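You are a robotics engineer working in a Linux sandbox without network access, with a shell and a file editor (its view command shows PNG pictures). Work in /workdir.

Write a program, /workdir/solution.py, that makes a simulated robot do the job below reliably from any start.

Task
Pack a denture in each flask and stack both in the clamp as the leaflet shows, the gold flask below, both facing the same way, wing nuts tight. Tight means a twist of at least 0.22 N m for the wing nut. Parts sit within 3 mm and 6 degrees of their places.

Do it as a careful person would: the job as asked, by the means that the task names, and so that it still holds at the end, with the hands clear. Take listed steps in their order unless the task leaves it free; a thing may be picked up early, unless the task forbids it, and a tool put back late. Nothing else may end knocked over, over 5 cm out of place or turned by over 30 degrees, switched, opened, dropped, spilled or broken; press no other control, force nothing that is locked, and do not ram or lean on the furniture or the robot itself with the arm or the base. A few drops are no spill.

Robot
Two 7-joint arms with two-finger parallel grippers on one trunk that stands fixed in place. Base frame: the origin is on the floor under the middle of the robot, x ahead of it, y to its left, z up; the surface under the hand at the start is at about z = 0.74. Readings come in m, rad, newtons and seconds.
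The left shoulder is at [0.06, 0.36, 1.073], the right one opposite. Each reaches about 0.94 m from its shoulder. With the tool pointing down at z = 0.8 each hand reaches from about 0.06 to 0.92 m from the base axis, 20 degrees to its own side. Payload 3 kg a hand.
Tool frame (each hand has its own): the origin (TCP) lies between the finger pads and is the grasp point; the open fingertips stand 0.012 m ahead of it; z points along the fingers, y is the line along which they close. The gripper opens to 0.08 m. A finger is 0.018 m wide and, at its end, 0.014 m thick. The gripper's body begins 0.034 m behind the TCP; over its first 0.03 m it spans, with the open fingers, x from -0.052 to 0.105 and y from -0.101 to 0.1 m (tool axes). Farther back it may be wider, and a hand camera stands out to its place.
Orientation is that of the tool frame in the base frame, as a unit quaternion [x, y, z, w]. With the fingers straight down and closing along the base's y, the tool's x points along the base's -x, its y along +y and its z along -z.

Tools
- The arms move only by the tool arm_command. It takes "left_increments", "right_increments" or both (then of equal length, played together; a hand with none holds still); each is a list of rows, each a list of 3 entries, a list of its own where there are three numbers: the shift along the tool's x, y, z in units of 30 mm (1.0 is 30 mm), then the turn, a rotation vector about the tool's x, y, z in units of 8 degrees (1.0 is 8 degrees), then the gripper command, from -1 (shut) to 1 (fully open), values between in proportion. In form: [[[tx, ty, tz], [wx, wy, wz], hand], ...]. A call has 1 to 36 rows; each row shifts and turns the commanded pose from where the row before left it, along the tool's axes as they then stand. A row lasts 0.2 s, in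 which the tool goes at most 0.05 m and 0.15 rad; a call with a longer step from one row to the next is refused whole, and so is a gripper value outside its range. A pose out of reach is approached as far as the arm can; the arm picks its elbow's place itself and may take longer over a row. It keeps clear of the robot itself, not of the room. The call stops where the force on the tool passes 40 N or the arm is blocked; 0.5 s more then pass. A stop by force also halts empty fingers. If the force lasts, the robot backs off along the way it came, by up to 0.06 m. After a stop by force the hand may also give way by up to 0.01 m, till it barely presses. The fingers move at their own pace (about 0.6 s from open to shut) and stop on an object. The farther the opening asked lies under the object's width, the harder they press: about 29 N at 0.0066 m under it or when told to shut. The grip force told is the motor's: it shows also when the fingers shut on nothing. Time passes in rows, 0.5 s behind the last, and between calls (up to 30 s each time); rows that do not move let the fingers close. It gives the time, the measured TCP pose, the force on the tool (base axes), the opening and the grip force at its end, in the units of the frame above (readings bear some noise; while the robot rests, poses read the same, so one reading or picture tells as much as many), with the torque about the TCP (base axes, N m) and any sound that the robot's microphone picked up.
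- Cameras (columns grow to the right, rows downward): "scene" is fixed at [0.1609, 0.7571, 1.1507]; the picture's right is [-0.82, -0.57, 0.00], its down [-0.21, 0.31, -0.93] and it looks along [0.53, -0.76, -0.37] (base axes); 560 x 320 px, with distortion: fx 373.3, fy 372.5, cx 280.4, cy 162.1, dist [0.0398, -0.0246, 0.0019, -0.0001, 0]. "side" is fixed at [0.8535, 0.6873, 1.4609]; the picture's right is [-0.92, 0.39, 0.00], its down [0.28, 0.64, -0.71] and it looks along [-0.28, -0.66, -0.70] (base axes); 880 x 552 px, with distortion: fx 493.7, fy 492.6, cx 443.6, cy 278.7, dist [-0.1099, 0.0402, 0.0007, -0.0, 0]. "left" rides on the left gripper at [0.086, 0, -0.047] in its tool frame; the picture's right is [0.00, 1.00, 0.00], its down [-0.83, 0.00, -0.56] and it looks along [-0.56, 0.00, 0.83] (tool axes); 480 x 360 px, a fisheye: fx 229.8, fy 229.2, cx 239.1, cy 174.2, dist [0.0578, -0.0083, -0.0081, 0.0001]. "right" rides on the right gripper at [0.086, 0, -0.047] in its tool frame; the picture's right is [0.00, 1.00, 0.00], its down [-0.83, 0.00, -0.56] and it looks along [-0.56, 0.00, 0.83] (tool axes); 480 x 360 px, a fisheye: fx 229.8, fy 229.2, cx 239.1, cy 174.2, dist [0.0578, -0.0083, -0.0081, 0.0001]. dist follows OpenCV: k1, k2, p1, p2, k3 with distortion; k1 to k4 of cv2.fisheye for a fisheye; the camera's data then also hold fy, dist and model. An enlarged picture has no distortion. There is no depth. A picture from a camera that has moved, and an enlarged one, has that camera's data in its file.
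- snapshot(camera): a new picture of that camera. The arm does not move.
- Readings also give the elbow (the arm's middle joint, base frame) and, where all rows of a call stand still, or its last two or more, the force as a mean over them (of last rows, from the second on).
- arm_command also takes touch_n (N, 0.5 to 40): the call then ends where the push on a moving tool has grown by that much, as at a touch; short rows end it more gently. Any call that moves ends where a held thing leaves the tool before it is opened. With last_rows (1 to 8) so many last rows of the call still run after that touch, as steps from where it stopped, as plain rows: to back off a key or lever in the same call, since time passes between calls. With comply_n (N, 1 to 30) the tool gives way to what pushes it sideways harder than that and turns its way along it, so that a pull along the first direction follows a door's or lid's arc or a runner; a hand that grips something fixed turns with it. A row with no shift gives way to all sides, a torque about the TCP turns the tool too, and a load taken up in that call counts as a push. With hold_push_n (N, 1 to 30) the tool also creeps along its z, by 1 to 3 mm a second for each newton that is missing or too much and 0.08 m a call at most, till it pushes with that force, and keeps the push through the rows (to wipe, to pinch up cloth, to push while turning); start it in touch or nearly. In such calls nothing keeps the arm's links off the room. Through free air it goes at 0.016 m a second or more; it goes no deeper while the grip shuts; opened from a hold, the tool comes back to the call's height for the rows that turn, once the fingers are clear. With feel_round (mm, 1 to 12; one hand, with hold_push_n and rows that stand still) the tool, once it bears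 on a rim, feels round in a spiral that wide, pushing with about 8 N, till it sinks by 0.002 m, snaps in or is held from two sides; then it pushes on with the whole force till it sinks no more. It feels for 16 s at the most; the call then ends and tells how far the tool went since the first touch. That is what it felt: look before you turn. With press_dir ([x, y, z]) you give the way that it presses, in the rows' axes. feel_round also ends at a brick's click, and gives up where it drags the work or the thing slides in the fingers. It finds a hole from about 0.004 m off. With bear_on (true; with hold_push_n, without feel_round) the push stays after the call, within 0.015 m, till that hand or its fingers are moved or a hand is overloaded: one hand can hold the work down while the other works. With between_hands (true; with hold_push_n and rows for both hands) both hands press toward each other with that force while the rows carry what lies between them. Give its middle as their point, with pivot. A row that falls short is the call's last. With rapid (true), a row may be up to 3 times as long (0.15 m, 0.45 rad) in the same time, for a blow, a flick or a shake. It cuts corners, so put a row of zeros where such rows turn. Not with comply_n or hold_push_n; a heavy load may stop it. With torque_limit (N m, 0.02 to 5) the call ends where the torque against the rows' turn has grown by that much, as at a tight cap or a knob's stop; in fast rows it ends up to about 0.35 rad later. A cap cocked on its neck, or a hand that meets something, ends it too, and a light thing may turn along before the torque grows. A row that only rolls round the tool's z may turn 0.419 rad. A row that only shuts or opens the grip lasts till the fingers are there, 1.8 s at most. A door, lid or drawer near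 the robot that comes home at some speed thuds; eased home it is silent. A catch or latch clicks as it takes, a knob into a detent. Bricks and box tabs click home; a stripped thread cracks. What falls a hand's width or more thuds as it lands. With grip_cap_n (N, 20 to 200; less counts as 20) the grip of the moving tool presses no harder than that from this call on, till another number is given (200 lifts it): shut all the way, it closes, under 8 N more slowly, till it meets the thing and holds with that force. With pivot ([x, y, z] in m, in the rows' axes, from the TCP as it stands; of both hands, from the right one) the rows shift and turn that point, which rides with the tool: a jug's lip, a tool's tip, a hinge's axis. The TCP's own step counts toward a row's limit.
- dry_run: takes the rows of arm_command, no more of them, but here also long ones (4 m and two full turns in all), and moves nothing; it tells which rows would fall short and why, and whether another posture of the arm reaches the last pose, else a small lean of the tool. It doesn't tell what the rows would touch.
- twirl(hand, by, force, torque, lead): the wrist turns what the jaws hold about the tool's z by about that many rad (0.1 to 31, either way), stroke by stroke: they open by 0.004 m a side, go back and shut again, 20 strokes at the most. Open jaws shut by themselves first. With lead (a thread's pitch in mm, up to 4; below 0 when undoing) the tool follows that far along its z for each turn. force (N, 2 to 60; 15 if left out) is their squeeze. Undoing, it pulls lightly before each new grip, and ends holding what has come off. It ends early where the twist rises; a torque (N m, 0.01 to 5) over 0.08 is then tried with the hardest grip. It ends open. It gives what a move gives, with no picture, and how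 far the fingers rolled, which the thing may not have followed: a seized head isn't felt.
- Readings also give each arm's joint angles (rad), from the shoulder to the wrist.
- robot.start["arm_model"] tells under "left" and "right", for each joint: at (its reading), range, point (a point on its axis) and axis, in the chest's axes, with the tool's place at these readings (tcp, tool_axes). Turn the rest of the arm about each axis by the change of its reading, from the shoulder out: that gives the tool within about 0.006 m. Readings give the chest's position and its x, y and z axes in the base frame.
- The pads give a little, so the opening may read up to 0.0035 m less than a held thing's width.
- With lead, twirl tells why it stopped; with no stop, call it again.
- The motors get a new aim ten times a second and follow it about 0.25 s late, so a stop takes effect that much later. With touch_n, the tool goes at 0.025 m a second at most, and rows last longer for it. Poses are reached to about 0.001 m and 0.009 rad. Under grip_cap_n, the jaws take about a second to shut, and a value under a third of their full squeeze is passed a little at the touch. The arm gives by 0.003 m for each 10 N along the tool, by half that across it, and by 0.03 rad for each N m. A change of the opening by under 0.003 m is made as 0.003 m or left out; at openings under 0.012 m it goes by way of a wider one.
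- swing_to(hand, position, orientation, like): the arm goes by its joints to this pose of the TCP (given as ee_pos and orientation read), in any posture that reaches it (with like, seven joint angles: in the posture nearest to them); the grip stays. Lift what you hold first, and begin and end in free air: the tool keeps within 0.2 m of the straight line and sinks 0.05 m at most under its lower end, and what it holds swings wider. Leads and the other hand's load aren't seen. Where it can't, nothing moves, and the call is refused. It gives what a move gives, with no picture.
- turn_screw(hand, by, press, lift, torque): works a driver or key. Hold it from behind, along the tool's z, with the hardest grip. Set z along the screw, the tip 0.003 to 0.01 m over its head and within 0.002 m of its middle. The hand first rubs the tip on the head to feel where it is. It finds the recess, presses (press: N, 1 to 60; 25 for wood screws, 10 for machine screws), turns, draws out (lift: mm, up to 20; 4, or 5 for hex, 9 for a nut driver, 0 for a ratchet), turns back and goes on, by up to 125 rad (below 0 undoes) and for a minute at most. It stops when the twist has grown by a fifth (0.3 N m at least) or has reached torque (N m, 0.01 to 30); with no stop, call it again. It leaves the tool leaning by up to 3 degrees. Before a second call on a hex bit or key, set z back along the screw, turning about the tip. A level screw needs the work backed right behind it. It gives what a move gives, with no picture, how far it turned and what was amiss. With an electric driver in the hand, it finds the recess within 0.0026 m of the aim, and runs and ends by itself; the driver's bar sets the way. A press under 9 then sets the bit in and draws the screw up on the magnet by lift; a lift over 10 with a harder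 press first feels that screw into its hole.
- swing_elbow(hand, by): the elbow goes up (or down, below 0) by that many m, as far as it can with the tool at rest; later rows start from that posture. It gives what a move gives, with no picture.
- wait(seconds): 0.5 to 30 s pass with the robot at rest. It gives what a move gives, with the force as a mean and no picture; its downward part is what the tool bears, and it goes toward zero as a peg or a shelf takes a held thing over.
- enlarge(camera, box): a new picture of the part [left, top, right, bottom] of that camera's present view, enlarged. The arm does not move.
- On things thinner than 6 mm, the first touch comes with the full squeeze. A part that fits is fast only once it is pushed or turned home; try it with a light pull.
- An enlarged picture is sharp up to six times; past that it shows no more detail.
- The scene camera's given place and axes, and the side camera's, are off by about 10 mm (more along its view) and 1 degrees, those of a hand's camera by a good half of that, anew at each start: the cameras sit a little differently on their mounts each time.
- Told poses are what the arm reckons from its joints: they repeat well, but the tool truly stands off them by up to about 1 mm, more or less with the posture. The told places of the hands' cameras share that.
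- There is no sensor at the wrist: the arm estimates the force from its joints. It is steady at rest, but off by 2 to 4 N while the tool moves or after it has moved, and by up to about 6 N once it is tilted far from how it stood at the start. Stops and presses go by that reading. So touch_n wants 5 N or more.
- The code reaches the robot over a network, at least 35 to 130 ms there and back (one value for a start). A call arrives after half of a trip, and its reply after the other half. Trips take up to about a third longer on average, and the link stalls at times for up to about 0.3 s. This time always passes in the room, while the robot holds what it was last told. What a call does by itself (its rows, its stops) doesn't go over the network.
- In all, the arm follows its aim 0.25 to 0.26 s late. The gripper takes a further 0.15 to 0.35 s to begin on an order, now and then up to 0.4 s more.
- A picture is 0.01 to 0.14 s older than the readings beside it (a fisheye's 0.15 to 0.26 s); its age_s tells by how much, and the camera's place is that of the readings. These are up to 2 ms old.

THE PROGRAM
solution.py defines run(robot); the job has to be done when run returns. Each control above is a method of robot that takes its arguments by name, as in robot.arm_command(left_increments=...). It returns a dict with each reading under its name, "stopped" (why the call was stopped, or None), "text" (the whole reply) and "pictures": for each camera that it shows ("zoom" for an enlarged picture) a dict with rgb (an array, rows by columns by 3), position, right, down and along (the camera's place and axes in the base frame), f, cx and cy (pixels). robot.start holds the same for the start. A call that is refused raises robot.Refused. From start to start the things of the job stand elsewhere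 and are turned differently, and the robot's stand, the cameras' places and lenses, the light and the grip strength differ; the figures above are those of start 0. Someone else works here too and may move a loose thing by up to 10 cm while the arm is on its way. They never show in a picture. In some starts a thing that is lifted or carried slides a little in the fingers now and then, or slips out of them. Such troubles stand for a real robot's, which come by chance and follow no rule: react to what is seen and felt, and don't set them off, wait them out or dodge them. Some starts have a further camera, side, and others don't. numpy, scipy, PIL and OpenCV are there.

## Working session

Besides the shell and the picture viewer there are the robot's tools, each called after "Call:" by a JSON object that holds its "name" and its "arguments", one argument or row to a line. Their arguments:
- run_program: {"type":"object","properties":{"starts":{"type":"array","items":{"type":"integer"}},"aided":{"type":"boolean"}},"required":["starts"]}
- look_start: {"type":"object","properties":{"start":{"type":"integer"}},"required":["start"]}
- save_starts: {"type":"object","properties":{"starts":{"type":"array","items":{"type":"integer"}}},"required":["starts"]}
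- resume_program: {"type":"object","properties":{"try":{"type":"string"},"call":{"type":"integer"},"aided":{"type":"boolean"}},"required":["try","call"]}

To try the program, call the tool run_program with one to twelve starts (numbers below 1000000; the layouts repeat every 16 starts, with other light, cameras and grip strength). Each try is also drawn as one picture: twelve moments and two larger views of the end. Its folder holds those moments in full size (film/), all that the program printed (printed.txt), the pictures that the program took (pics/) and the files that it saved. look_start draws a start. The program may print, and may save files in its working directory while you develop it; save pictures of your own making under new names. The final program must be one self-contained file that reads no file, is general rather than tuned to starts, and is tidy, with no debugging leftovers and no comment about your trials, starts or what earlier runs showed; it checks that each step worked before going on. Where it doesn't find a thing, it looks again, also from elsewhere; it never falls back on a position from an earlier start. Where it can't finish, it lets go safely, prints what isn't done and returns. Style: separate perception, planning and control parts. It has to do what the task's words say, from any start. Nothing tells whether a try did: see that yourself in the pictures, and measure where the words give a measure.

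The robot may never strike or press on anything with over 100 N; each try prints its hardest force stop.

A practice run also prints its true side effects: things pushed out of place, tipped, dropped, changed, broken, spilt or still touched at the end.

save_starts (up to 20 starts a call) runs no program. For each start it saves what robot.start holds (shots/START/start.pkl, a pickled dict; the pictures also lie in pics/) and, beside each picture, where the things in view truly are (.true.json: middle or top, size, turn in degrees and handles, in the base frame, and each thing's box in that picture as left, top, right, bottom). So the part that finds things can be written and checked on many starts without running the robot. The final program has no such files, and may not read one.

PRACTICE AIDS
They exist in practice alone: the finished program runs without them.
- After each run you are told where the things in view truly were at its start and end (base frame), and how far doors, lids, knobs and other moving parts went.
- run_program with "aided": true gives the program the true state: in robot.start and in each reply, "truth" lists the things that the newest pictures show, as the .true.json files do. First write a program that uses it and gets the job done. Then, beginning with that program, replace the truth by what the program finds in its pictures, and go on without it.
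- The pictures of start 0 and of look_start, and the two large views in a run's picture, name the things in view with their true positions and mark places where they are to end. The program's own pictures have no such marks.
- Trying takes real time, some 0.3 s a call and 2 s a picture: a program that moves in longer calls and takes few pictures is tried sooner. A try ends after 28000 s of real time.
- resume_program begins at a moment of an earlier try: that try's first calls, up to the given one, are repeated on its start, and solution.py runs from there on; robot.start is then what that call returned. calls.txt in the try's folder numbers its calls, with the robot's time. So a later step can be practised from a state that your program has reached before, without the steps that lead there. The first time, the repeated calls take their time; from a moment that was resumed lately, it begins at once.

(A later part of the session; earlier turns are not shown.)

Call:
{"name": "run_program", "arguments": {
  "starts": [77,79,76,64,69,74,75,73,65,66,71,72]
}}

```text
start 77: the program ran to its end; ended at 1959 s after 1214 calls; force stops 0; side effects: none; picture: runs/032_start77/film.png
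truly, at the start (base frame, m): flask clamp middle [0.651, 0.022, 0.843], turned -92.0 degrees; gold flask bottom middle [0.537, 0.201, 0.756], turned -99.0 degrees; knock-out disc middle [0.84, 0.316, 0.747], turned 51.0 degrees; plaster mould middle [0.523, 0.34, 0.754], turned 112.0 degrees; upper denture middle [0.798, 0.156, 0.748], turned -82.0 degrees; gold flask top middle [0.711, 0.173, 0.758], turned -89.0 degrees; gold flask lid middle [0.7, 0.299, 0.749], turned 116.0 degrees; silver flask bottom middle [0.511, -0.171, 0.756], turned 139.0 degrees; knock-out disc middle [0.843, -0.274, 0.747], turned 75.0 degrees; plaster mould middle [0.556, -0.319, 0.754], turned 97.0 degrees; upper denture middle [0.809, -0.175, 0.748], turned 141.0 degrees; silver flask top middle [0.691, -0.156, 0.758], turned -119.0 degrees; silver flask lid middle [0.672, -0.364, 0.749], turned -107.0 degrees; pressure bar middle [0.747, 0.015, 0.746], turned -90.0 degrees; red spring middle [0.855, 0.081, 0.761], turned -90.0 degrees; thick washer middle [0.793, 0.08, 0.751], turned 81.0 degrees
truly, at the end (base frame, m): flask clamp middle [0.651, 0.022, 0.843], turned -92.0 degrees; gold flask bottom middle [0.651, 0.021, 0.77], turned -93.0 degrees; knock-out disc middle [0.652, 0.021, 0.769], turned 99.0 degrees; plaster mould middle [0.651, 0.021, 0.781], turned -93.0 degrees; upper denture middle [0.652, 0.021, 0.795], turned -93.0 degrees; gold flask top middle [0.651, 0.021, 0.799], turned -93.0 degrees; gold flask lid middle [0.652, 0.021, 0.82], turned -93.0 degrees; silver flask bottom middle [0.652, 0.021, 0.838], turned -93.0 degrees; knock-out disc middle [0.653, 0.02, 0.837], turned 46.0 degrees; plaster mould middle [0.652, 0.02, 0.849], turned -93.0 degrees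; upper denture middle [0.653, 0.021, 0.863], turned -93.0 degrees; silver flask top middle [0.652, 0.021, 0.866], turned -93.0 degrees; silver flask lid middle [0.651, 0.021, 0.888], turned -94.0 degrees; pressure bar middle [0.651, 0.021, 0.895], turned -92.0 degrees; red spring middle [0.649, -0.039, 0.912], turned 164.0 degrees; thick washer middle [0.653, 0.084, 0.927], turned -18.0 degrees
Trouble: no washer in sight.
Both flasks are packed and clamped, and the wing nuts are tight.

start 79: the program ran to its end; ended at 2186 s after 1369 calls; force stops 0; side effects: none; picture: runs/032_start79/film.png
truly, at the start (base frame, m): flask clamp middle [0.649, 0.022, 0.843], turned -97.0 degrees; gold flask bottom middle [0.511, 0.035, 0.756], turned -59.0 degrees; knock-out disc middle [0.842, 0.222, 0.747], turned 93.0 degrees; plaster mould middle [0.459, 0.224, 0.754], turned -156.0 degrees; upper denture middle [0.59, 0.236, 0.748], turned 13.0 degrees; gold flask top middle [0.723, 0.175, 0.758], turned -93.0 degrees; gold flask lid middle [0.76, 0.311, 0.749], turned -96.0 degrees; silver flask bottom middle [0.554, -0.144, 0.756], turned -89.0 degrees; knock-out disc middle [0.805, -0.301, 0.747], turned 56.0 degrees; plaster mould middle [0.566, -0.302, 0.754], turned 107.0 degrees; upper denture middle [0.815, -0.198, 0.748], turned 87.0 degrees; silver flask top middle [0.681, -0.168, 0.758], turned -109.0 degrees; silver flask lid middle [0.692, -0.347, 0.749], turned 116.0 degrees; pressure bar middle [0.756, 0.013, 0.746], turned -91.0 degrees; red spring middle [0.783, -0.137, 0.751], turned -135.0 degrees; thick washer middle [0.885, 0.276, 0.743], turned -172.0 degrees
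truly, at the end (base frame, m): flask clamp middle [0.652, 0.025, 0.843], turned -93.0 degrees; gold flask bottom middle [0.653, 0.025, 0.77], turned -94.0 degrees; knock-out disc middle [0.653, 0.025, 0.769], turned -14.0 degrees; plaster mould middle [0.653, 0.025, 0.781], turned -94.0 degrees; upper denture middle [0.654, 0.025, 0.795], turned -93.0 degrees; gold flask top middle [0.653, 0.026, 0.799], turned -94.0 degrees; gold flask lid middle [0.653, 0.025, 0.82], turned -94.0 degrees; silver flask bottom middle [0.653, 0.025, 0.838], turned -94.0 degrees; knock-out disc middle [0.653, 0.025, 0.837], turned 23.0 degrees; plaster mould middle [0.653, 0.025, 0.849], turned -94.0 degrees; upper denture middle [0.654, 0.025, 0.863], turned -94.0 degrees; silver flask top middle [0.652, 0.025, 0.866], turned -94.0 degrees; silver flask lid middle [0.652, 0.025, 0.888], turned -94.0 degrees; pressure bar middle [0.653, 0.025, 0.895], turned -94.0 degrees; red spring middle [0.657, 0.087, 0.912], turned -143.0 degrees; thick washer middle [0.656, 0.087, 0.927], turned -21.0 degrees
Trouble: the knock-out disc isn't seated.
Trouble: the flask lid isn't where it was.
Trouble: no spring in sight.
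Both flasks are packed and clamped, and the wing nuts are tight.

start 76: the program ran to its end; ended at 1905 s after 1180 calls; force stops 0; side effects: none; picture: runs/032_start76/film.png
truly, at the start (base frame, m): flask clamp middle [0.607, 0.075, 0.843], turned -90.0 degrees; gold flask bottom middle [0.467, 0.249, 0.756], turned -107.0 degrees; knock-out disc middle [0.826, 0.342, 0.747], turned 96.0 degrees; plaster mould middle [0.459, 0.372, 0.754], turned 80.0 degrees; upper denture middle [0.744, 0.232, 0.748], turned -71.0 degrees; gold flask top middle [0.651, 0.222, 0.758], turned -90.0 degrees; gold flask lid middle [0.668, 0.358, 0.749], turned -91.0 degrees; silver flask bottom middle [0.402, -0.05, 0.756], turned -18.0 degrees; knock-out disc middle [0.733, -0.255, 0.747], turned -20.0 degrees; plaster mould middle [0.471, -0.219, 0.754], turned -177.0 degrees; upper denture middle [0.775, -0.148, 0.748], turned -106.0 degrees; silver flask top middle [0.572, -0.08, 0.758], turned -107.0 degrees; silver flask lid middle [0.626, -0.299, 0.749], turned -168.0 degrees; pressure bar middle [0.707, 0.07, 0.746], turned -87.0 degrees; red spring middle [0.815, 0.397, 0.751], turned 20.0 degrees; thick washer middle [0.483, 0.064, 0.743], turned -2.0 degrees
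truly, at the end (base frame, m): flask clamp middle [0.607, 0.075, 0.843], turned -90.0 degrees; gold flask bottom middle [0.606, 0.075, 0.77], turned 90.0 degrees; knock-out disc middle [0.606, 0.075, 0.769], turned 61.0 degrees; plaster mould middle [0.606, 0.075, 0.781], turned 90.0 degrees; upper denture middle [0.605, 0.076, 0.795], turned 90.0 degrees; gold flask top middle [0.607, 0.075, 0.799], turned 90.0 degrees; gold flask lid middle [0.607, 0.075, 0.82], turned 90.0 degrees; silver flask bottom middle [0.607, 0.075, 0.838], turned 90.0 degrees; knock-out disc middle [0.608, 0.075, 0.837], turned 11.0 degrees; plaster mould middle [0.607, 0.075, 0.848], turned 90.0 degrees; upper denture middle [0.606, 0.074, 0.863], turned 90.0 degrees; silver flask top middle [0.607, 0.075, 0.866], turned 90.0 degrees; silver flask lid middle [0.607, 0.075, 0.888], turned 89.0 degrees; pressure bar middle [0.607, 0.075, 0.895], turned 89.0 degrees; red spring middle [0.607, 0.136, 0.912], turned 17.0 degrees; thick washer middle [0.606, 0.013, 0.927], turned 22.0 degrees
Trouble: the flask bottom isn't where it was.
Both flasks are packed and clamped, and the wing nuts are tight.

start 64: the program ran to its end; ended at 1862 s after 1178 calls; force stops 0; side effects: none; picture: runs/032_start64/film.png
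truly, at the start (base frame, m): flask clamp middle [0.586, 0.057, 0.843], turned 84.0 degrees; gold flask bottom middle [0.439, 0.233, 0.756], turned 153.0 degrees; knock-out disc middle [0.812, 0.337, 0.747], turned 4.0 degrees; plaster mould middle [0.502, 0.373, 0.754], turned 21.0 degrees; upper denture middle [0.774, 0.229, 0.748], turned -136.0 degrees; gold flask top middle [0.657, 0.234, 0.758], turned -95.0 degrees; gold flask lid middle [0.688, 0.35, 0.749], turned -92.0 degrees; silver flask bottom middle [0.442, -0.052, 0.756], turned -81.0 degrees; knock-out disc middle [0.76, -0.261, 0.747], turned -63.0 degrees; plaster mould middle [0.478, -0.218, 0.754], turned -45.0 degrees; upper denture middle [0.78, -0.113, 0.748], turned -83.0 degrees; silver flask top middle [0.689, -0.121, 0.758], turned -85.0 degrees; silver flask lid middle [0.649, -0.299, 0.749], turned 94.0 degrees; pressure bar middle [0.688, 0.085, 0.746], turned -91.0 degrees; red spring middle [0.775, 0.136, 0.761], turned -177.0 degrees; thick washer middle [0.735, 0.051, 0.743], turned -135.0 degrees
truly, at the end (base frame, m): flask clamp middle [0.586, 0.057, 0.843], turned 84.0 degrees; gold flask bottom middle [0.586, 0.057, 0.77], turned 83.0 degrees; knock-out disc middle [0.586, 0.057, 0.769], turned -37.0 degrees; plaster mould middle [0.586, 0.056, 0.781], turned 83.0 degrees; upper denture middle [0.584, 0.056, 0.795], turned 84.0 degrees; gold flask top middle [0.585, 0.057, 0.799], turned 83.0 degrees; gold flask lid middle [0.586, 0.056, 0.82], turned 83.0 degrees; silver flask bottom middle [0.586, 0.056, 0.838], turned 83.0 degrees; knock-out disc middle [0.585, 0.055, 0.837], turned -107.0 degrees; plaster mould middle [0.586, 0.056, 0.849], turned 83.0 degrees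; upper denture middle [0.585, 0.056, 0.863], turned 83.0 degrees; silver flask top middle [0.586, 0.056, 0.866], turned 82.0 degrees; silver flask lid middle [0.586, 0.056, 0.888], turned 82.0 degrees; pressure bar middle [0.586, 0.057, 0.895], turned -97.0 degrees; red spring middle [0.578, -0.004, 0.912], turned -176.0 degrees; thick washer middle [0.579, -0.004, 0.927], turned 173.0 degrees
Trouble: the flask top isn't where it was.
Both flasks are packed and clamped, and the wing nuts are tight.

start 69: the program ran to its end; ended at 2379 s after 1631 calls; force stops 0; side effects: none; picture: runs/032_start69/film.png
truly, at the start (base frame, m): flask clamp middle [0.595, -0.035, 0.843], turned -90.0 degrees; gold flask bottom middle [0.554, 0.119, 0.756], turned 167.0 degrees; knock-out disc middle [0.815, 0.329, 0.747], turned -127.0 degrees; plaster mould middle [0.415, 0.229, 0.754], turned 10.0 degrees; upper denture middle [0.763, 0.218, 0.748], turned 170.0 degrees; gold flask top middle [0.669, 0.127, 0.758], turned -90.0 degrees; gold flask lid middle [0.596, 0.267, 0.749], turned 4.0 degrees; silver flask bottom middle [0.464, -0.172, 0.756], turned -80.0 degrees; knock-out disc middle [0.809, -0.301, 0.747], turned -112.0 degrees; plaster mould middle [0.49, -0.307, 0.754], turned -140.0 degrees; upper denture middle [0.7, -0.242, 0.748], turned -158.0 degrees; silver flask top middle [0.435, -0.046, 0.758], turned -6.0 degrees; silver flask lid middle [0.612, -0.351, 0.749], turned -7.0 degrees; pressure bar middle [0.692, -0.058, 0.746], turned 86.0 degrees; red spring middle [0.751, 0.131, 0.751], turned -120.0 degrees; thick washer middle [0.831, -0.3, 0.747], turned -122.0 degrees
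truly, at the end (base frame, m): flask clamp middle [0.596, -0.036, 0.843], turned -91.0 degrees; gold flask bottom middle [0.595, -0.036, 0.77], turned 89.0 degrees; knock-out disc middle [0.595, -0.035, 0.769], turned 164.0 degrees; plaster mould middle [0.595, -0.036, 0.781], turned 90.0 degrees; upper denture middle [0.595, -0.036, 0.795], turned 89.0 degrees; gold flask top middle [0.595, -0.036, 0.799], turned 89.0 degrees; gold flask lid middle [0.595, -0.036, 0.82], turned 89.0 degrees; silver flask bottom middle [0.595, -0.037, 0.838], turned 90.0 degrees; knock-out disc middle [0.596, -0.037, 0.837], turned -76.0 degrees; plaster mould middle [0.595, -0.037, 0.849], turned 90.0 degrees; upper denture middle [0.595, -0.037, 0.863], turned 90.0 degrees; silver flask top middle [0.595, -0.037, 0.866], turned 90.0 degrees; silver flask lid middle [0.595, -0.036, 0.888], turned 90.0 degrees; pressure bar middle [0.595, -0.036, 0.895], turned -91.0 degrees; red spring middle [0.595, -0.098, 0.912], turned -117.0 degrees; thick washer middle [0.597, 0.026, 0.927], turned -132.0 degrees
Trouble: the knock-out disc slipped out of the fingers.
Trouble: the flask lid slipped out of the fingers.
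Trouble: the flask lid slipped out of the fingers.
Trouble: no washer in sight.
Trouble: the wing nut slipped out of the fingers.
Trouble: the fingers missed the wing nut.
Trouble: the left arm can't reach its goal.
Trouble: the wing nut slipped out of the fingers.
Trouble: the wing nut slipped out of the fingers.
Both flasks are packed and clamped, and the wing nuts are tight.

start 74: the program ran to its end; ended at 2051 s after 1331 calls; force stops 0; side effects: none; picture: runs/032_start74/film.png
truly, at the start (base frame, m): flask clamp middle [0.55, 0.056, 0.843], turned -32.0 degrees; gold flask bottom middle [0.511, 0.249, 0.756], turned -90.0 degrees; knock-out disc middle [0.823, 0.347, 0.747], turned -102.0 degrees; plaster mould middle [0.528, 0.414, 0.754], turned 22.0 degrees; upper denture middle [0.822, 0.227, 0.748], turned -87.0 degrees; gold flask top middle [0.695, 0.229, 0.758], turned -75.0 degrees; gold flask lid middle [0.658, 0.359, 0.749], turned 92.0 degrees; silver flask bottom middle [0.597, -0.095, 0.756], turned -92.0 degrees; knock-out disc middle [0.512, -0.322, 0.747], turned -156.0 degrees; plaster mould middle [0.405, -0.167, 0.754], turned -121.0 degrees; upper denture middle [0.823, -0.109, 0.748], turned -72.0 degrees; silver flask top middle [0.704, -0.108, 0.758], turned -91.0 degrees; silver flask lid middle [0.762, -0.256, 0.749], turned -20.0 degrees; pressure bar middle [0.753, 0.057, 0.746], turned -93.0 degrees; red spring middle [0.74, 0.359, 0.751], turned 159.0 degrees; thick washer middle [0.864, -0.27, 0.743], turned -160.0 degrees
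truly, at the end (base frame, m): flask clamp middle [0.55, 0.056, 0.843], turned -33.0 degrees; gold flask bottom middle [0.55, 0.056, 0.77], turned -33.0 degrees; knock-out disc middle [0.55, 0.056, 0.769], turned -148.0 degrees; plaster mould middle [0.55, 0.056, 0.781], turned -33.0 degrees; upper denture middle [0.551, 0.056, 0.795], turned -33.0 degrees; gold flask top middle [0.55, 0.056, 0.799], turned -34.0 degrees; gold flask lid middle [0.551, 0.056, 0.82], turned -33.0 degrees; silver flask bottom middle [0.551, 0.055, 0.838], turned -34.0 degrees; knock-out disc middle [0.551, 0.055, 0.837], turned -134.0 degrees; plaster mould middle [0.551, 0.056, 0.849], turned -34.0 degrees; upper denture middle [0.552, 0.056, 0.863], turned -33.0 degrees; silver flask top middle [0.551, 0.055, 0.867], turned -33.0 degrees; silver flask lid middle [0.55, 0.055, 0.888], turned -33.0 degrees; pressure bar middle [0.55, 0.055, 0.895], turned 147.0 degrees; red spring middle [0.498, 0.089, 0.912], turned -100.0 degrees; thick washer middle [0.602, 0.022, 0.927], turned -130.0 degrees
Trouble: the denture slipped out of the fingers.
Trouble: the flask top slipped out of the fingers.
Trouble: the wing nut slipped out of the fingers.
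Both flasks are packed and clamped, and the wing nuts are tight.

start 75: the program ran to its end; ended at 2148 s after 1292 calls; force stops 0; side effects: none; picture: runs/032_start75/film.png
truly, at the start (base frame, m): flask clamp middle [0.52, 0.048, 0.843], turned -3.0 degrees; gold flask bottom middle [0.483, 0.212, 0.756], turned -101.0 degrees; knock-out disc middle [0.707, 0.188, 0.747], turned 22.0 degrees; plaster mould middle [0.559, 0.341, 0.754], turned 161.0 degrees; upper denture middle [0.825, 0.339, 0.748], turned -160.0 degrees; gold flask top middle [0.599, 0.216, 0.758], turned -84.0 degrees; gold flask lid middle [0.687, 0.341, 0.749], turned -92.0 degrees; silver flask bottom middle [0.454, -0.081, 0.756], turned 10.0 degrees; knock-out disc middle [0.571, -0.082, 0.747], turned 169.0 degrees; plaster mould middle [0.51, -0.242, 0.754], turned -118.0 degrees; upper denture middle [0.792, -0.211, 0.748], turned 76.0 degrees; silver flask top middle [0.664, -0.092, 0.758], turned -96.0 degrees; silver flask lid middle [0.642, -0.231, 0.749], turned 115.0 degrees; pressure bar middle [0.655, 0.055, 0.746], turned -95.0 degrees; red spring middle [0.559, 0.141, 0.751], turned -176.0 degrees; thick washer middle [0.753, -0.036, 0.743], turned -152.0 degrees
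truly, at the end (base frame, m): flask clamp middle [0.52, 0.048, 0.843], turned -2.0 degrees; gold flask bottom middle [0.52, 0.048, 0.77], turned -2.0 degrees; knock-out disc middle [0.521, 0.048, 0.769], turned -103.0 degrees; plaster mould middle [0.52, 0.048, 0.781], turned -2.0 degrees; upper denture middle [0.52, 0.049, 0.795], turned -2.0 degrees; gold flask top middle [0.52, 0.048, 0.799], turned -2.0 degrees; gold flask lid middle [0.52, 0.048, 0.82], turned -1.0 degrees; silver flask bottom middle [0.52, 0.048, 0.838], turned -1.0 degrees; knock-out disc middle [0.52, 0.047, 0.837], turned 108.0 degrees; plaster mould middle [0.52, 0.047, 0.849], turned 0.0 degrees; upper denture middle [0.52, 0.048, 0.863], turned 0.0 degrees; silver flask top middle [0.52, 0.048, 0.867], turned 0.0 degrees; silver flask lid middle [0.52, 0.048, 0.888], turned -1.0 degrees; pressure bar middle [0.52, 0.048, 0.895], turned 178.0 degrees; red spring middle [0.459, 0.051, 0.912], turned 106.0 degrees; thick washer middle [0.582, 0.045, 0.927], turned -155.0 degrees
Trouble: the fingers missed the plaster mould.
Trouble: the plaster mould slipped out of the fingers.
Both flasks are packed and clamped, and the wing nuts are tight.

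start 73: the program ran to its end; ended at 1806 s after 1154 calls; force stops 0; side effects: none; picture: runs/032_start73/film.png
truly, at the start (base frame, m): flask clamp middle [0.595, 0.078, 0.843], turned -91.0 degrees; gold flask bottom middle [0.483, 0.24, 0.756], turned -116.0 degrees; knock-out disc middle [0.787, 0.412, 0.747], turned -174.0 degrees; plaster mould middle [0.431, 0.37, 0.754], turned -158.0 degrees; upper denture middle [0.724, 0.206, 0.748], turned -2.0 degrees; gold flask top middle [0.609, 0.233, 0.758], turned -102.0 degrees; gold flask lid middle [0.656, 0.36, 0.749], turned -91.0 degrees; silver flask bottom middle [0.562, -0.088, 0.756], turned -83.0 degrees; knock-out disc middle [0.746, -0.233, 0.747], turned 91.0 degrees; plaster mould middle [0.505, -0.207, 0.754], turned 87.0 degrees; upper denture middle [0.43, 0.028, 0.748], turned 106.0 degrees; silver flask top middle [0.676, -0.083, 0.758], turned -97.0 degrees; silver flask lid middle [0.615, -0.212, 0.749], turned 104.0 degrees; pressure bar middle [0.692, 0.075, 0.746], turned -87.0 degrees; red spring middle [0.771, 0.353, 0.751], turned 69.0 degrees; thick washer middle [0.78, 0.134, 0.753], turned -44.0 degrees
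truly, at the end (base frame, m): flask clamp middle [0.595, 0.078, 0.843], turned -90.0 degrees; gold flask bottom middle [0.595, 0.078, 0.77], turned 89.0 degrees; knock-out disc middle [0.596, 0.079, 0.769], turned 139.0 degrees; plaster mould middle [0.595, 0.078, 0.781], turned 89.0 degrees; upper denture middle [0.595, 0.078, 0.795], turned 89.0 degrees; gold flask top middle [0.595, 0.078, 0.799], turned 89.0 degrees; gold flask lid middle [0.596, 0.078, 0.82], turned 89.0 degrees; silver flask bottom middle [0.596, 0.078, 0.838], turned 89.0 degrees; knock-out disc middle [0.596, 0.078, 0.837], turned 63.0 degrees; plaster mould middle [0.596, 0.078, 0.849], turned 89.0 degrees; upper denture middle [0.595, 0.078, 0.863], turned 89.0 degrees; silver flask top middle [0.596, 0.078, 0.867], turned 89.0 degrees; silver flask lid middle [0.595, 0.078, 0.888], turned 89.0 degrees; pressure bar middle [0.595, 0.078, 0.895], turned 89.0 degrees; red spring middle [0.594, 0.016, 0.912], turned 76.0 degrees; thick washer middle [0.594, 0.016, 0.927], turned -147.0 degrees
Trouble: the plaster mould slipped out of the fingers.
Trouble: the plaster mould slipped out of the fingers.
Trouble: the spring slipped out of the fingers.
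Both flasks are packed and clamped, and the wing nuts are tight.

start 65: the program ran to its end; ended at 1904 s after 1248 calls; force stops 1, the hardest at 40 N; side effects: none; picture: runs/032_start65/film.png
truly, at the start (base frame, m): flask clamp middle [0.594, 0.011, 0.843], turned -94.0 degrees; gold flask bottom middle [0.459, 0.148, 0.756], turned -94.0 degrees; knock-out disc middle [0.783, 0.154, 0.747], turned 22.0 degrees; plaster mould middle [0.486, 0.332, 0.754], turned -72.0 degrees; upper denture middle [0.83, 0.344, 0.748], turned 9.0 degrees; gold flask top middle [0.669, 0.177, 0.758], turned -90.0 degrees; gold flask lid middle [0.656, 0.294, 0.749], turned 168.0 degrees; silver flask bottom middle [0.438, 0.024, 0.756], turned -67.0 degrees; knock-out disc middle [0.606, -0.211, 0.747], turned -130.0 degrees; plaster mould middle [0.451, -0.135, 0.754], turned -82.0 degrees; upper denture middle [0.762, -0.154, 0.748], turned 170.0 degrees; silver flask top middle [0.485, -0.298, 0.758], turned -101.0 degrees; silver flask lid middle [0.734, -0.402, 0.749], turned -91.0 degrees; pressure bar middle [0.697, 0.015, 0.746], turned -90.0 degrees; red spring middle [0.521, -0.121, 0.751], turned -159.0 degrees; thick washer middle [0.523, -0.195, 0.743], turned -50.0 degrees
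truly, at the end (base frame, m): flask clamp middle [0.594, 0.011, 0.843], turned -94.0 degrees; gold flask bottom middle [0.594, 0.011, 0.77], turned -94.0 degrees; knock-out disc middle [0.595, 0.011, 0.769], turned -113.0 degrees; plaster mould middle [0.594, 0.011, 0.781], turned -94.0 degrees; upper denture middle [0.595, 0.011, 0.795], turned -94.0 degrees; gold flask top middle [0.594, 0.011, 0.799], turned -94.0 degrees; gold flask lid middle [0.595, 0.012, 0.82], turned -94.0 degrees; silver flask bottom middle [0.595, 0.012, 0.838], turned -94.0 degrees; knock-out disc middle [0.595, 0.012, 0.837], turned -169.0 degrees; plaster mould middle [0.595, 0.012, 0.849], turned -94.0 degrees; upper denture middle [0.596, 0.013, 0.863], turned -94.0 degrees; silver flask top middle [0.595, 0.012, 0.867], turned -94.0 degrees; silver flask lid middle [0.594, 0.011, 0.888], turned -94.0 degrees; pressure bar middle [0.594, 0.011, 0.895], turned -94.0 degrees; red spring middle [0.589, -0.05, 0.912], turned -121.0 degrees; thick washer middle [0.59, -0.051, 0.927], turned -47.0 degrees
Trouble: the flask bottom isn't where it was.
Trouble: the plaster mould slipped out of the fingers.
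Trouble: something is in the way of the left hand.
Trouble: the flask top isn't where it was.
Both flasks are packed and clamped, and the wing nuts are tight.

start 66: the program ran to its end; ended at 857 s after 644 calls; force stops 1, the hardest at 40 N; side effects: fl spring1 is still touched; picture: runs/032_start66/film.png
truly, at the start (base frame, m): flask clamp middle [0.494, 0.014, 0.843], turned 171.0 degrees; gold flask bottom middle [0.449, 0.182, 0.756], turned -87.0 degrees; knock-out disc middle [0.77, 0.287, 0.747], turned -113.0 degrees; plaster mould middle [0.45, 0.402, 0.754], turned -39.0 degrees; upper denture middle [0.768, 0.211, 0.748], turned 1.0 degrees; gold flask top middle [0.6, 0.239, 0.758], turned -93.0 degrees; gold flask lid middle [0.676, 0.361, 0.749], turned -85.0 degrees; silver flask bottom middle [0.422, -0.127, 0.756], turned -46.0 degrees; knock-out disc middle [0.588, -0.144, 0.747], turned 178.0 degrees; plaster mould middle [0.552, -0.251, 0.754], turned -112.0 degrees; upper denture middle [0.77, -0.112, 0.748], turned -101.0 degrees; silver flask top middle [0.675, -0.093, 0.758], turned -98.0 degrees; silver flask lid middle [0.757, -0.311, 0.749], turned 159.0 degrees; pressure bar middle [0.697, 0.065, 0.746], turned -90.0 degrees; red spring middle [0.784, 0.342, 0.751], turned -9.0 degrees; thick washer middle [0.748, 0.277, 0.747], turned 169.0 degrees
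truly, at the end (base frame, m): flask clamp middle [0.494, 0.014, 0.843], turned 171.0 degrees; gold flask bottom middle [0.494, 0.014, 0.77], turned -10.0 degrees; knock-out disc middle [0.495, 0.014, 0.769], turned 60.0 degrees; plaster mould middle [0.494, 0.014, 0.781], turned -9.0 degrees; upper denture middle [0.495, 0.014, 0.795], turned -10.0 degrees; gold flask top middle [0.494, 0.014, 0.799], turned -10.0 degrees; gold flask lid middle [0.493, 0.015, 0.82], turned -10.0 degrees; silver flask bottom middle [0.493, 0.015, 0.838], turned -10.0 degrees; knock-out disc middle [0.493, 0.015, 0.837], turned 110.0 degrees; plaster mould middle [0.493, 0.015, 0.849], turned -11.0 degrees; upper denture middle [0.493, 0.016, 0.863], turned -10.0 degrees; silver flask top middle [0.493, 0.015, 0.867], turned -10.0 degrees; silver flask lid middle [0.494, 0.015, 0.888], turned -10.0 degrees; pressure bar middle [0.494, 0.015, 0.896], turned 171.0 degrees; red spring middle [0.555, 0.004, 0.913], turned -13.0 degrees; thick washer middle [0.511, 0.14, 0.743], turned -129.0 degrees
Trouble: the flask lid slipped out of the fingers.
Trouble: the right arm can't reach its goal.
Trouble: the right arm can't reach its goal.
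Trouble: the right arm can't reach its goal.
Trouble: the right arm can't reach its goal.
Trouble: the right arm can't reach its goal.
Trouble: the right arm can't reach its goal.
Trouble: the right arm can't reach its goal.
Trouble: the right arm can't reach its goal.
Trouble: the right arm can't reach its goal.
Trouble: the right arm can't reach its goal.
Trouble: the right arm can't reach its goal.
Trouble: the right arm can't reach its goal.
Not done: fit the spring, fit the washer, fit the washer, fit the wing nut, fit the wing nut, tighten the wing nuts.

start 71: the program ran to its end; ended at 1753 s after 1144 calls; force stops 0; side effects: none; picture: runs/032_start71/film.png
truly, at the start (base frame, m): flask clamp middle [0.599, 0.012, 0.843], turned -93.0 degrees; gold flask bottom middle [0.55, 0.198, 0.756], turned -121.0 degrees; knock-out disc middle [0.577, 0.314, 0.747], turned 60.0 degrees; plaster mould middle [0.468, 0.35, 0.754], turned -126.0 degrees; upper denture middle [0.838, 0.369, 0.748], turned -99.0 degrees; gold flask top middle [0.668, 0.168, 0.758], turned -89.0 degrees; gold flask lid middle [0.677, 0.278, 0.749], turned -92.0 degrees; silver flask bottom middle [0.42, -0.068, 0.756], turned 173.0 degrees; knock-out disc middle [0.594, -0.266, 0.747], turned -13.0 degrees; plaster mould middle [0.488, -0.253, 0.754], turned -115.0 degrees; upper denture middle [0.724, -0.159, 0.748], turned 96.0 degrees; silver flask top middle [0.841, -0.335, 0.758], turned 119.0 degrees; silver flask lid middle [0.679, -0.402, 0.749], turned -50.0 degrees; pressure bar middle [0.7, -0.021, 0.746], turned -94.0 degrees; red spring middle [0.792, 0.162, 0.751], turned 126.0 degrees; thick washer middle [0.803, 0.1, 0.751], turned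 -136.0 degrees
truly, at the end (base frame, m): flask clamp middle [0.6, 0.012, 0.843], turned -93.0 degrees; gold flask bottom middle [0.6, 0.012, 0.77], turned 87.0 degrees; knock-out disc middle [0.601, 0.013, 0.769], turned 46.0 degrees; plaster mould middle [0.6, 0.012, 0.781], turned 87.0 degrees; upper denture middle [0.599, 0.013, 0.795], turned 87.0 degrees; gold flask top middle [0.6, 0.012, 0.799], turned 87.0 degrees; gold flask lid middle [0.6, 0.012, 0.82], turned 87.0 degrees; silver flask bottom middle [0.601, 0.013, 0.838], turned 87.0 degrees; knock-out disc middle [0.6, 0.013, 0.837], turned -45.0 degrees; plaster mould middle [0.601, 0.013, 0.849], turned 87.0 degrees; upper denture middle [0.6, 0.013, 0.863], turned 88.0 degrees; silver flask top middle [0.601, 0.012, 0.867], turned 87.0 degrees; silver flask lid middle [0.6, 0.012, 0.888], turned 87.0 degrees; pressure bar middle [0.6, 0.012, 0.895], turned 87.0 degrees; red spring middle [0.595, -0.05, 0.912], turned 130.0 degrees; thick washer middle [0.603, 0.074, 0.927], turned 54.0 degrees
Trouble: the knock-out disc isn't where it was.
Both flasks are packed and clamped, and the wing nuts are tight.

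start 72: the program ran to its end; ended at 1802 s after 1191 calls; force stops 0; side effects: none; picture: runs/032_start72/film.png
truly, at the start (base frame, m): flask clamp middle [0.577, -0.002, 0.843], turned 1.0 degrees; gold flask bottom middle [0.528, 0.143, 0.756], turned -91.0 degrees; knock-out disc middle [0.827, 0.234, 0.747], turned -110.0 degrees; plaster mould middle [0.576, 0.276, 0.754], turned -162.0 degrees; upper denture middle [0.826, 0.16, 0.748], turned -99.0 degrees; gold flask top middle [0.682, 0.14, 0.758], turned -91.0 degrees; gold flask lid middle [0.735, 0.258, 0.749], turned -88.0 degrees; silver flask bottom middle [0.473, -0.14, 0.756], turned 44.0 degrees; knock-out disc middle [0.722, -0.356, 0.747], turned -90.0 degrees; plaster mould middle [0.52, -0.31, 0.754], turned -28.0 degrees; upper denture middle [0.846, -0.193, 0.748], turned -98.0 degrees; silver flask top middle [0.71, -0.185, 0.758], turned 171.0 degrees; silver flask lid middle [0.826, -0.414, 0.749], turned 42.0 degrees; pressure bar middle [0.732, -0.032, 0.746], turned -104.0 degrees; red spring middle [0.817, -0.101, 0.761], turned -60.0 degrees; thick washer middle [0.573, -0.119, 0.743], turned 71.0 degrees
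truly, at the end (base frame, m): flask clamp middle [0.575, 0.0, 0.843], turned -2.0 degrees; gold flask bottom middle [0.575, 0.0, 0.77], turned 179.0 degrees; knock-out disc middle [0.576, 0.0, 0.769], turned -74.0 degrees; plaster mould middle [0.576, 0.0, 0.781], turned 179.0 degrees; upper denture middle [0.576, 0.0, 0.795], turned 179.0 degrees; gold flask top middle [0.576, 0.001, 0.799], turned 179.0 degrees; gold flask lid middle [0.576, 0.001, 0.82], turned 179.0 degrees; silver flask bottom middle [0.576, 0.001, 0.838], turned 179.0 degrees; knock-out disc middle [0.576, 0.002, 0.837], turned -151.0 degrees; plaster mould middle [0.576, 0.002, 0.849], turned 179.0 degrees; upper denture middle [0.577, 0.001, 0.863], turned 179.0 degrees; silver flask top middle [0.576, 0.001, 0.867], turned 179.0 degrees; silver flask lid middle [0.576, 0.001, 0.888], turned 179.0 degrees; pressure bar middle [0.575, 0.001, 0.895], turned -1.0 degrees; red spring middle [0.637, -0.001, 0.913], turned -46.0 degrees; thick washer middle [0.513, 0.002, 0.927], turned 77.0 degrees
Trouble: the flask top slipped out of the fingers.
Both flasks are packed and clamped, and the wing nuts are tight.
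```

```bash
cd /workdir
ls runs/032_start66 runs/032_start66/film; ls runs/032_start66/pics | tail -5; wc -l runs/032_start66/calls.txt; tail -75 runs/032_start66/calls.txt | cut -c1-260
```

```text
runs/032_start66:
calls.txt
film
film.png
pics
printed.txt
solution.py

runs/032_start66/film:
00_0s.png
01_26s.png
02_62s.png
03_114s.png
04_146s.png
05_219s.png
06_274s.png
07_381s.png
08_473s.png
09_586s.png
10_807s.png
11_857s.png
684_zoom.png
688_zoom.json
688_zoom.png
691_zoom.json
691_zoom.png
644 runs/032_start66/calls.txt
570 773.1 s arm_command
571 773.1 s enlarge
572 774.9 s arm_command
573 777.0 s swing_to
574 777.8 s arm_command
575 777.9 s enlarge
576 779.1 s arm_command
577 779.2 s enlarge
578 780.8 s arm_command
579 780.8 s enlarge
580 781.8 s arm_command
581 786.3 s arm_command
582 788.0 s arm_command
583 789.3 s arm_command
584 789.4 s enlarge
585 790.6 s arm_command
586 790.7 s enlarge
587 793.8 s swing_to
588 797.0 s swing_to
589 798.3 s arm_command
590 798.4 s enlarge
591 800.3 s arm_command
592 800.4 s enlarge
593 806.9 s arm_command
594 810.6 s swing_to
595 813.2 s arm_command
596 813.2 s enlarge
597 816.7 s arm_command
598 816.8 s enlarge
599 817.9 s arm_command
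600 818.7 s arm_command
601 820.6 s arm_command
602 821.8 s arm_command
603 823.4 s arm_command
604 824.6 s arm_command
605 824.7 s enlarge
606 826.5 s arm_command
607 827.4 s arm_command
608 828.2 s arm_command
609 828.3 s enlarge
610 829.3 s arm_command
611 830.1 s arm_command
612 830.2 s enlarge
613 831.1 s arm_command
614 831.9 s arm_command
615 832.0 s enlarge
616 833.0 s arm_command
617 833.8 s arm_command
618 833.9 s enlarge
619 835.7 s arm_command
620 836.6 s arm_command
621 836.7 s enlarge
622 838.0 s arm_command
623 838.8 s arm_command
624 838.9 s enlarge
625 840.7 s arm_command
626 841.6 s arm_command
627 841.6 s enlarge
628 842.7 s arm_command
629 843.5 s arm_command
630 843.6 s enlarge
631 844.7 s arm_command
632 845.5 s arm_command
633 845.6 s enlarge
634 846.7 s arm_command
635 847.5 s arm_command
636 847.5 s enlarge
637 848.7 s arm_command
638 849.5 s arm_command
639 849.7 s enlarge
640 850.8 s arm_command
641 851.6 s arm_command
642 851.7 s enlarge
643 853.0 s arm_command
644 857.0 s swing_to
```

```bash
cd /workdir && cat src/40_arm.py
```

```text
# =============================================================================
# Control
# =============================================================================

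class Mishap(Exception):
    """Something turned out other than planned; the job looks again and retries."""


@dataclass
class Load:
    """What a hand holds, and its pose in the tool frame."""
    thing: Thing
    grip: Grip
    pose: np.ndarray


class Arm:
    def __init__(self, robot, side):
        self.robot, self.side = robot, side
        self.reply = robot.start
        self.lens = robot.snapshot(camera=side)["pictures"][side]
        self.linkage = Linkage(side, robot.start)
        self.mount = NOMINAL_MOUNT
        self.opening = self.gap
        self.load = None

    def reading(self, name):
        return np.array(self.reply[f"{self.side}_{name}"])

    @property
    def gap(self):
        return float(self.reading("finger_gap"))

    @property
    def joints(self):
        return self.reading("joint angles")

    @property
    def tool(self):
        return pose_of(Rotation.from_quat(self.reading("orientation")).as_matrix(), self.reading("ee_pos"))

    @property
    def hand(self):
        """The triangles of the palm and the fingers, a little enlarged, in the tool frame."""
        return np.concatenate([PALM.triangles, Mesh(finger_faces(self.gap - 1.5 * MM)).triangles * (1.05, 1.03, 1.1)])

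    @property
    def pushing(self):
        return np.linalg.norm(self.reading("force")) > 14

    def send(self, steps, **guards):
        """Play steps given in the tool frame. Returns whether a guard or an obstacle ended them early."""
        jaws = float(np.clip(self.opening / 0.04 - 1, -1, 1))
        rows = [[(step[:3, 3] / 0.03).tolist(), (turn_between(np.eye(4), step) / (8 * DEG)).tolist(), jaws]
                for step in steps]
        for first in range(0, len(rows), 36):
            if self.take_reply(self.robot.arm_command(**{f"{self.side}_increments": rows[first:first + 36]}, **guards)):
                return True
        return False

    def take_reply(self, reply):
        """Note the readings after a motion. Returns why it was stopped, if it was."""
        self.reply = reply
        if self.load:
            thing = self.load.thing
            thing.pose = self.tool @ self.load.pose
            if self.gap < min(0.3 * self.load.grip.width, 2.5) * MM:
                self.load = None
                raise Mishap(f"the {thing.kind.name} slipped out of the fingers")
            if "left the tool" in (reply["stopped"] or ""):
                self.send([np.eye(4)] * 6)
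                raise Mishap(f"the {thing.kind.name} slid in the fingers")
        return reply["stopped"]

    def move(self, *waypoints, step=0.045, **guards):
        """Go through the waypoints. Without guards, being stopped is a mishap."""
        poses = [self.tool]
        for waypoint in waypoints:
            poses += path_between(self.side, poses[-1], waypoint, step)
        stopped = self.send([inverse(here) @ there for here, there in zip(poses, poses[1:])], **guards)
        if stopped and not guards:
            raise Mishap(f"the {self.side} arm was stopped: {self.reply['stopped']}")
        if not stopped and distance(self.tool, poses[-1]) > 10 * MM:
            raise Mishap(f"the {self.side} arm can't reach its goal")
        return stopped

    def creep(self, *waypoints):
        """Go slowly where there is little room, and stop at a touch."""
        if self.move(*waypoints, step=0.01, touch_n=14) or self.pushing:
            raise Mishap(f"something is in the way of the {self.side} hand")

    def settle(self, goal, tolerance=0.4 * MM):
        """Go to a pose in free air, correcting what the joints' friction leaves over."""
        for _ in range(4):
            self.move(goal, step=0.025)
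            if self.pushing:
                raise Mishap(f"something is in the way of the {self.side} hand")
            if np.linalg.norm((self.tool - goal)[:2, 3]) < tolerance and distance(self.tool, goal) < 1.5 * MM:
                return
        if distance(self.tool, goal) > 3 * MM:
            raise Mishap(f"the {self.side} arm can't reach its goal")

    def clear_height(self, tool):
        """The height at which a tool of this attitude, and its load, pass over the posts."""
        points = HAND_CORNERS
        if self.load:
            points = np.vstack([points, apply(self.load.pose, self.load.thing.kind.mesh.corners)])
        return max(POST_TOP + 0.025 - (points @ tool[2, :3]).min(), POST_TOP + 0.055)

    def rise_to(self, height):
        if self.tool[2, 3] < height - 0.004:
            self.move(at_least(self.tool, height))

    def swing(self, goal, joints):
        """Go to a pose by the joints, which keeps the elbow upright; by rows along that way if that is refused."""
        try:
            if self.take_reply(self.robot.swing_to(hand=self.side, position=goal[:3, 3].tolist(), like=joints.tolist(),
                                                   orientation=Rotation.from_matrix(goal[:3, :3]).as_quat().tolist())):
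                raise Mishap(f"the {self.side} arm was stopped: {self.reply['stopped']}")
        except self.robot.Refused:
            self.move(*(at_least(pose, self.clear_height(pose)) for pose in self.linkage.way(self.joints, joints)), goal)

    def travel(self, goal, bound_for=None):
        """Go up, over everything, and down to the goal, in a posture that suits the pose that is to follow."""
        bound_for = goal if bound_for is None else bound_for
        height = max(self.clear_height(self.tool), self.clear_height(goal))
        self.rise_to(height)
        joints = self.linkage.joints_for(at_least(goal, height), bound_for)
        if np.linalg.norm((self.tool - goal)[:2, 3]) < 0.11 and abs(joints - self.joints).max() < 0.5:
            self.move(at_least(goal, height), goal, step=0.025)
            return
        sag = max(0, *(self.clear_height(pose) - pose[2, 3] for pose in self.linkage.way(self.joints, joints)))
        self.rise_to(self.tool[2, 3] + sag)
        above = raised(at_least(goal, height), sag)
        self.swing(above, self.linkage.joints_for(above, bound_for))
        if distance(self.tool, goal) > 4 * MM or not self.load and abs(self.gap - self.opening) > 2 * MM:
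            self.move(goal, step=0.02)

    def park(self):
        goal = shift(*PARKED * (1, OUTWARD[self.side], 1)) @ DOWN
        if distance(self.tool, goal) > 0.04:
            self.travel(goal)

    def open_to(self, opening):
        self.opening, self.load = opening, None
        self.send([np.eye(4)])

    def close_on(self, thing, pinch, way):
        """Come the last bit from the given direction and shut the fingers on a thing."""
        self.settle(nudged(pinch.tool, 0.022 * way), 0.8 * MM)
        self.move(*(nudged(pinch.tool, rest * MM * way) for rest in (3, 1, 0)), step=0.004, touch_n=9)
        if distance(self.tool, pinch.tool) > 2.5 * MM:
            raise Mishap(f"something is in the way of the {thing.kind.name}")
        self.open_to(0)
        if not -4.5 < self.gap / MM - pinch.grip.width < 5:
            raise Mishap(f"the fingers missed the {thing.kind.name}")
        self.load = Load(thing, pinch.grip, inverse(self.tool) @ pinch.tool @ pinch.held)

    def enlarge(self, middle, half):
        """A picture of a square part of the hand camera's view."""
        height, width = self.lens["rgb"].shape[:2]
        middle = np.clip(middle, half, (width - half, height - half))
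        shot = self.robot.enlarge(camera=self.side, box=[*(middle - half).tolist(), *(middle + half).tolist()])
        shot = shot["pictures"]["zoom"]
        axes = Rotation.from_matrix(np.stack([shot["right"], shot["down"], shot["along"]], 1)).as_matrix()
        tool = pose_of(axes @ NOMINAL_MOUNT[:3, :3].T, self.reading("ee_pos"))
        return Picture(shot["rgb"], shot["f"], (shot["cx"], shot["cy"]), tool @ self.mount, apply(tool, self.hand))

    def sees(self, tool, points):
        """The share of the points that neither the hand nor its load would hide, with the tool in this pose."""
        triangles = np.concatenate([self.hand, apply(self.load.pose, self.load.thing.kind.mesh.triangles)])
        return 1 - hidden(apply(inverse(tool @ self.mount), points), apply(inverse(self.mount), triangles)).mean()

    def look(self, points, margin):
        """A picture that frames the points with a margin round them."""
        points = (points[:, None] + grid_moves([margin] * 3, margin) * 0.8).reshape(-1, 3)
        local = apply(inverse(self.tool @ self.mount), points)
        angles = np.minimum(np.arctan2(np.hypot(local[:, 0], local[:, 1]), local[:, 2]), 1.2)
        angles *= np.polyval([*self.lens["dist"][::-1], 1], angles ** 2)
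        pixels = unit(local[:, :2]) * angles[:, None] * self.lens["f"] + (self.lens["cx"], self.lens["cy"])
        low, high = np.clip([pixels.min(0), pixels.max(0)], (35, 10), (445, 325))
        half = np.clip((high - low).max() / 2, 40, 130)
        return self.enlarge(np.minimum((low + high) / 2, (445 - half, 325 - half)), half)

    def look_at(self, thing, margin=8 * MM):
        return self.look(apply(thing.pose, thing.kind.mesh.corners), margin)

    def calibrate(self):
        """Find where the hand's camera really sits by looking at the fingers."""
        for lean in (50, 35, 20):
            self.move(shift(0.36, 0.22 * OUTWARD[self.side], 1.06) @ turn(y=lean * DEG) @ DOWN)
            shots = []
            for opening in (0.02, 0.08):
                self.open_to(opening)
                self.open_to(opening)
                for finger in (-1, 1):
                    picture = self.enlarge((self.lens["cx"] + finger * 2350 * (opening / 2 + 0.01), 280), 65)
                    shots.append((Picture(picture.rgb, picture.focal, picture.centre, NOMINAL_MOUNT), self.gap))
            fit = calibrate_mount(shots)
            if fit.score > 0.7:
                self.mount = fit.pose
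                return
        raise Mishap(f"the {self.side} camera doesn't show the fingers")

    def survey(self, offset):
        """Triples of pictures that cover this arm's half of the bench."""
        self.opening = 0.08
        triples = []
        for x, y, lean, row in ((0.42, 0.115, 18, 110), (0.58, 0.115, 14, 110), (0.69, 0.115, 0, 125),
                                (0.72, 0.34, 2, 120), (0.58, 0.34, 14, 110), (0.42, 0.34, 18, 110)):
            wider = 8 * (y > 0.3)       # so that tall things at the bench's edge show
            triples.append([])
            for back, aside in ((0, 0), (0, 0.04), (0.04, 0)):
                eye = shift(x - back - offset, (y + aside - offset) * OUTWARD[self.side], 1.09)
                self.travel(eye @ turn(y=lean * DEG) @ DOWN @ shift(*-NOMINAL_MOUNT[:3, 3]))
                triples[-1].append(self.enlarge((240 + 2 * wider * OUTWARD[self.side], row), 100 + wider))
        return triples

    def check_load(self, blockers):
        """Measure how the load sits in the fingers."""
        kind, believed = self.load.thing.kind, self.load.pose
        pinch = apply(believed, np.array(self.load.grip.at) * MM)

        def look(margin):
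            picture = self.look_at(self.load.thing, margin)
            return picture.variant(blockers, picture.pose @ inverse(self.mount))

        def search(picture, sags, span, play):
            guesses = [shift(*pinch) @ turn(x * DEG, y * DEG) @ shift(*-pinch) @ believed for x, y in sags]
            return locate(kind.mesh, [picture], guesses, (span, 2 * MM, span),
                          [span / 8, 0.3 * MM, span / 5, play, play, 2 * DEG], 4, np.array(self.load.grip.at) * MM)

        close = look(7 * MM)
        fits = [search(close, [(0, 0)], 3 * MM, play) for play in (0.02 * DEG, 3 * DEG)]
        if plainest(fits).score < 0.55:
            wide = look(18 * MM)
            fits += [search(wide, [(0, 0)], 12 * MM, 0.5 * DEG),
                     search(wide, itertools.product(range(-21, 22, 7), range(-42, 43, 7)), 12 * MM, 4 * DEG)]
        fit = plainest(fits)
        if fit.score < (0.36 if fit is fits[0] else 0.46):
            raise Mishap(f"the {kind.name} can't be made out in the fingers")
        self.load.pose = nearest_twin(kind, fit.pose, believed)
        self.load.thing.pose = self.tool @ self.load.pose
```

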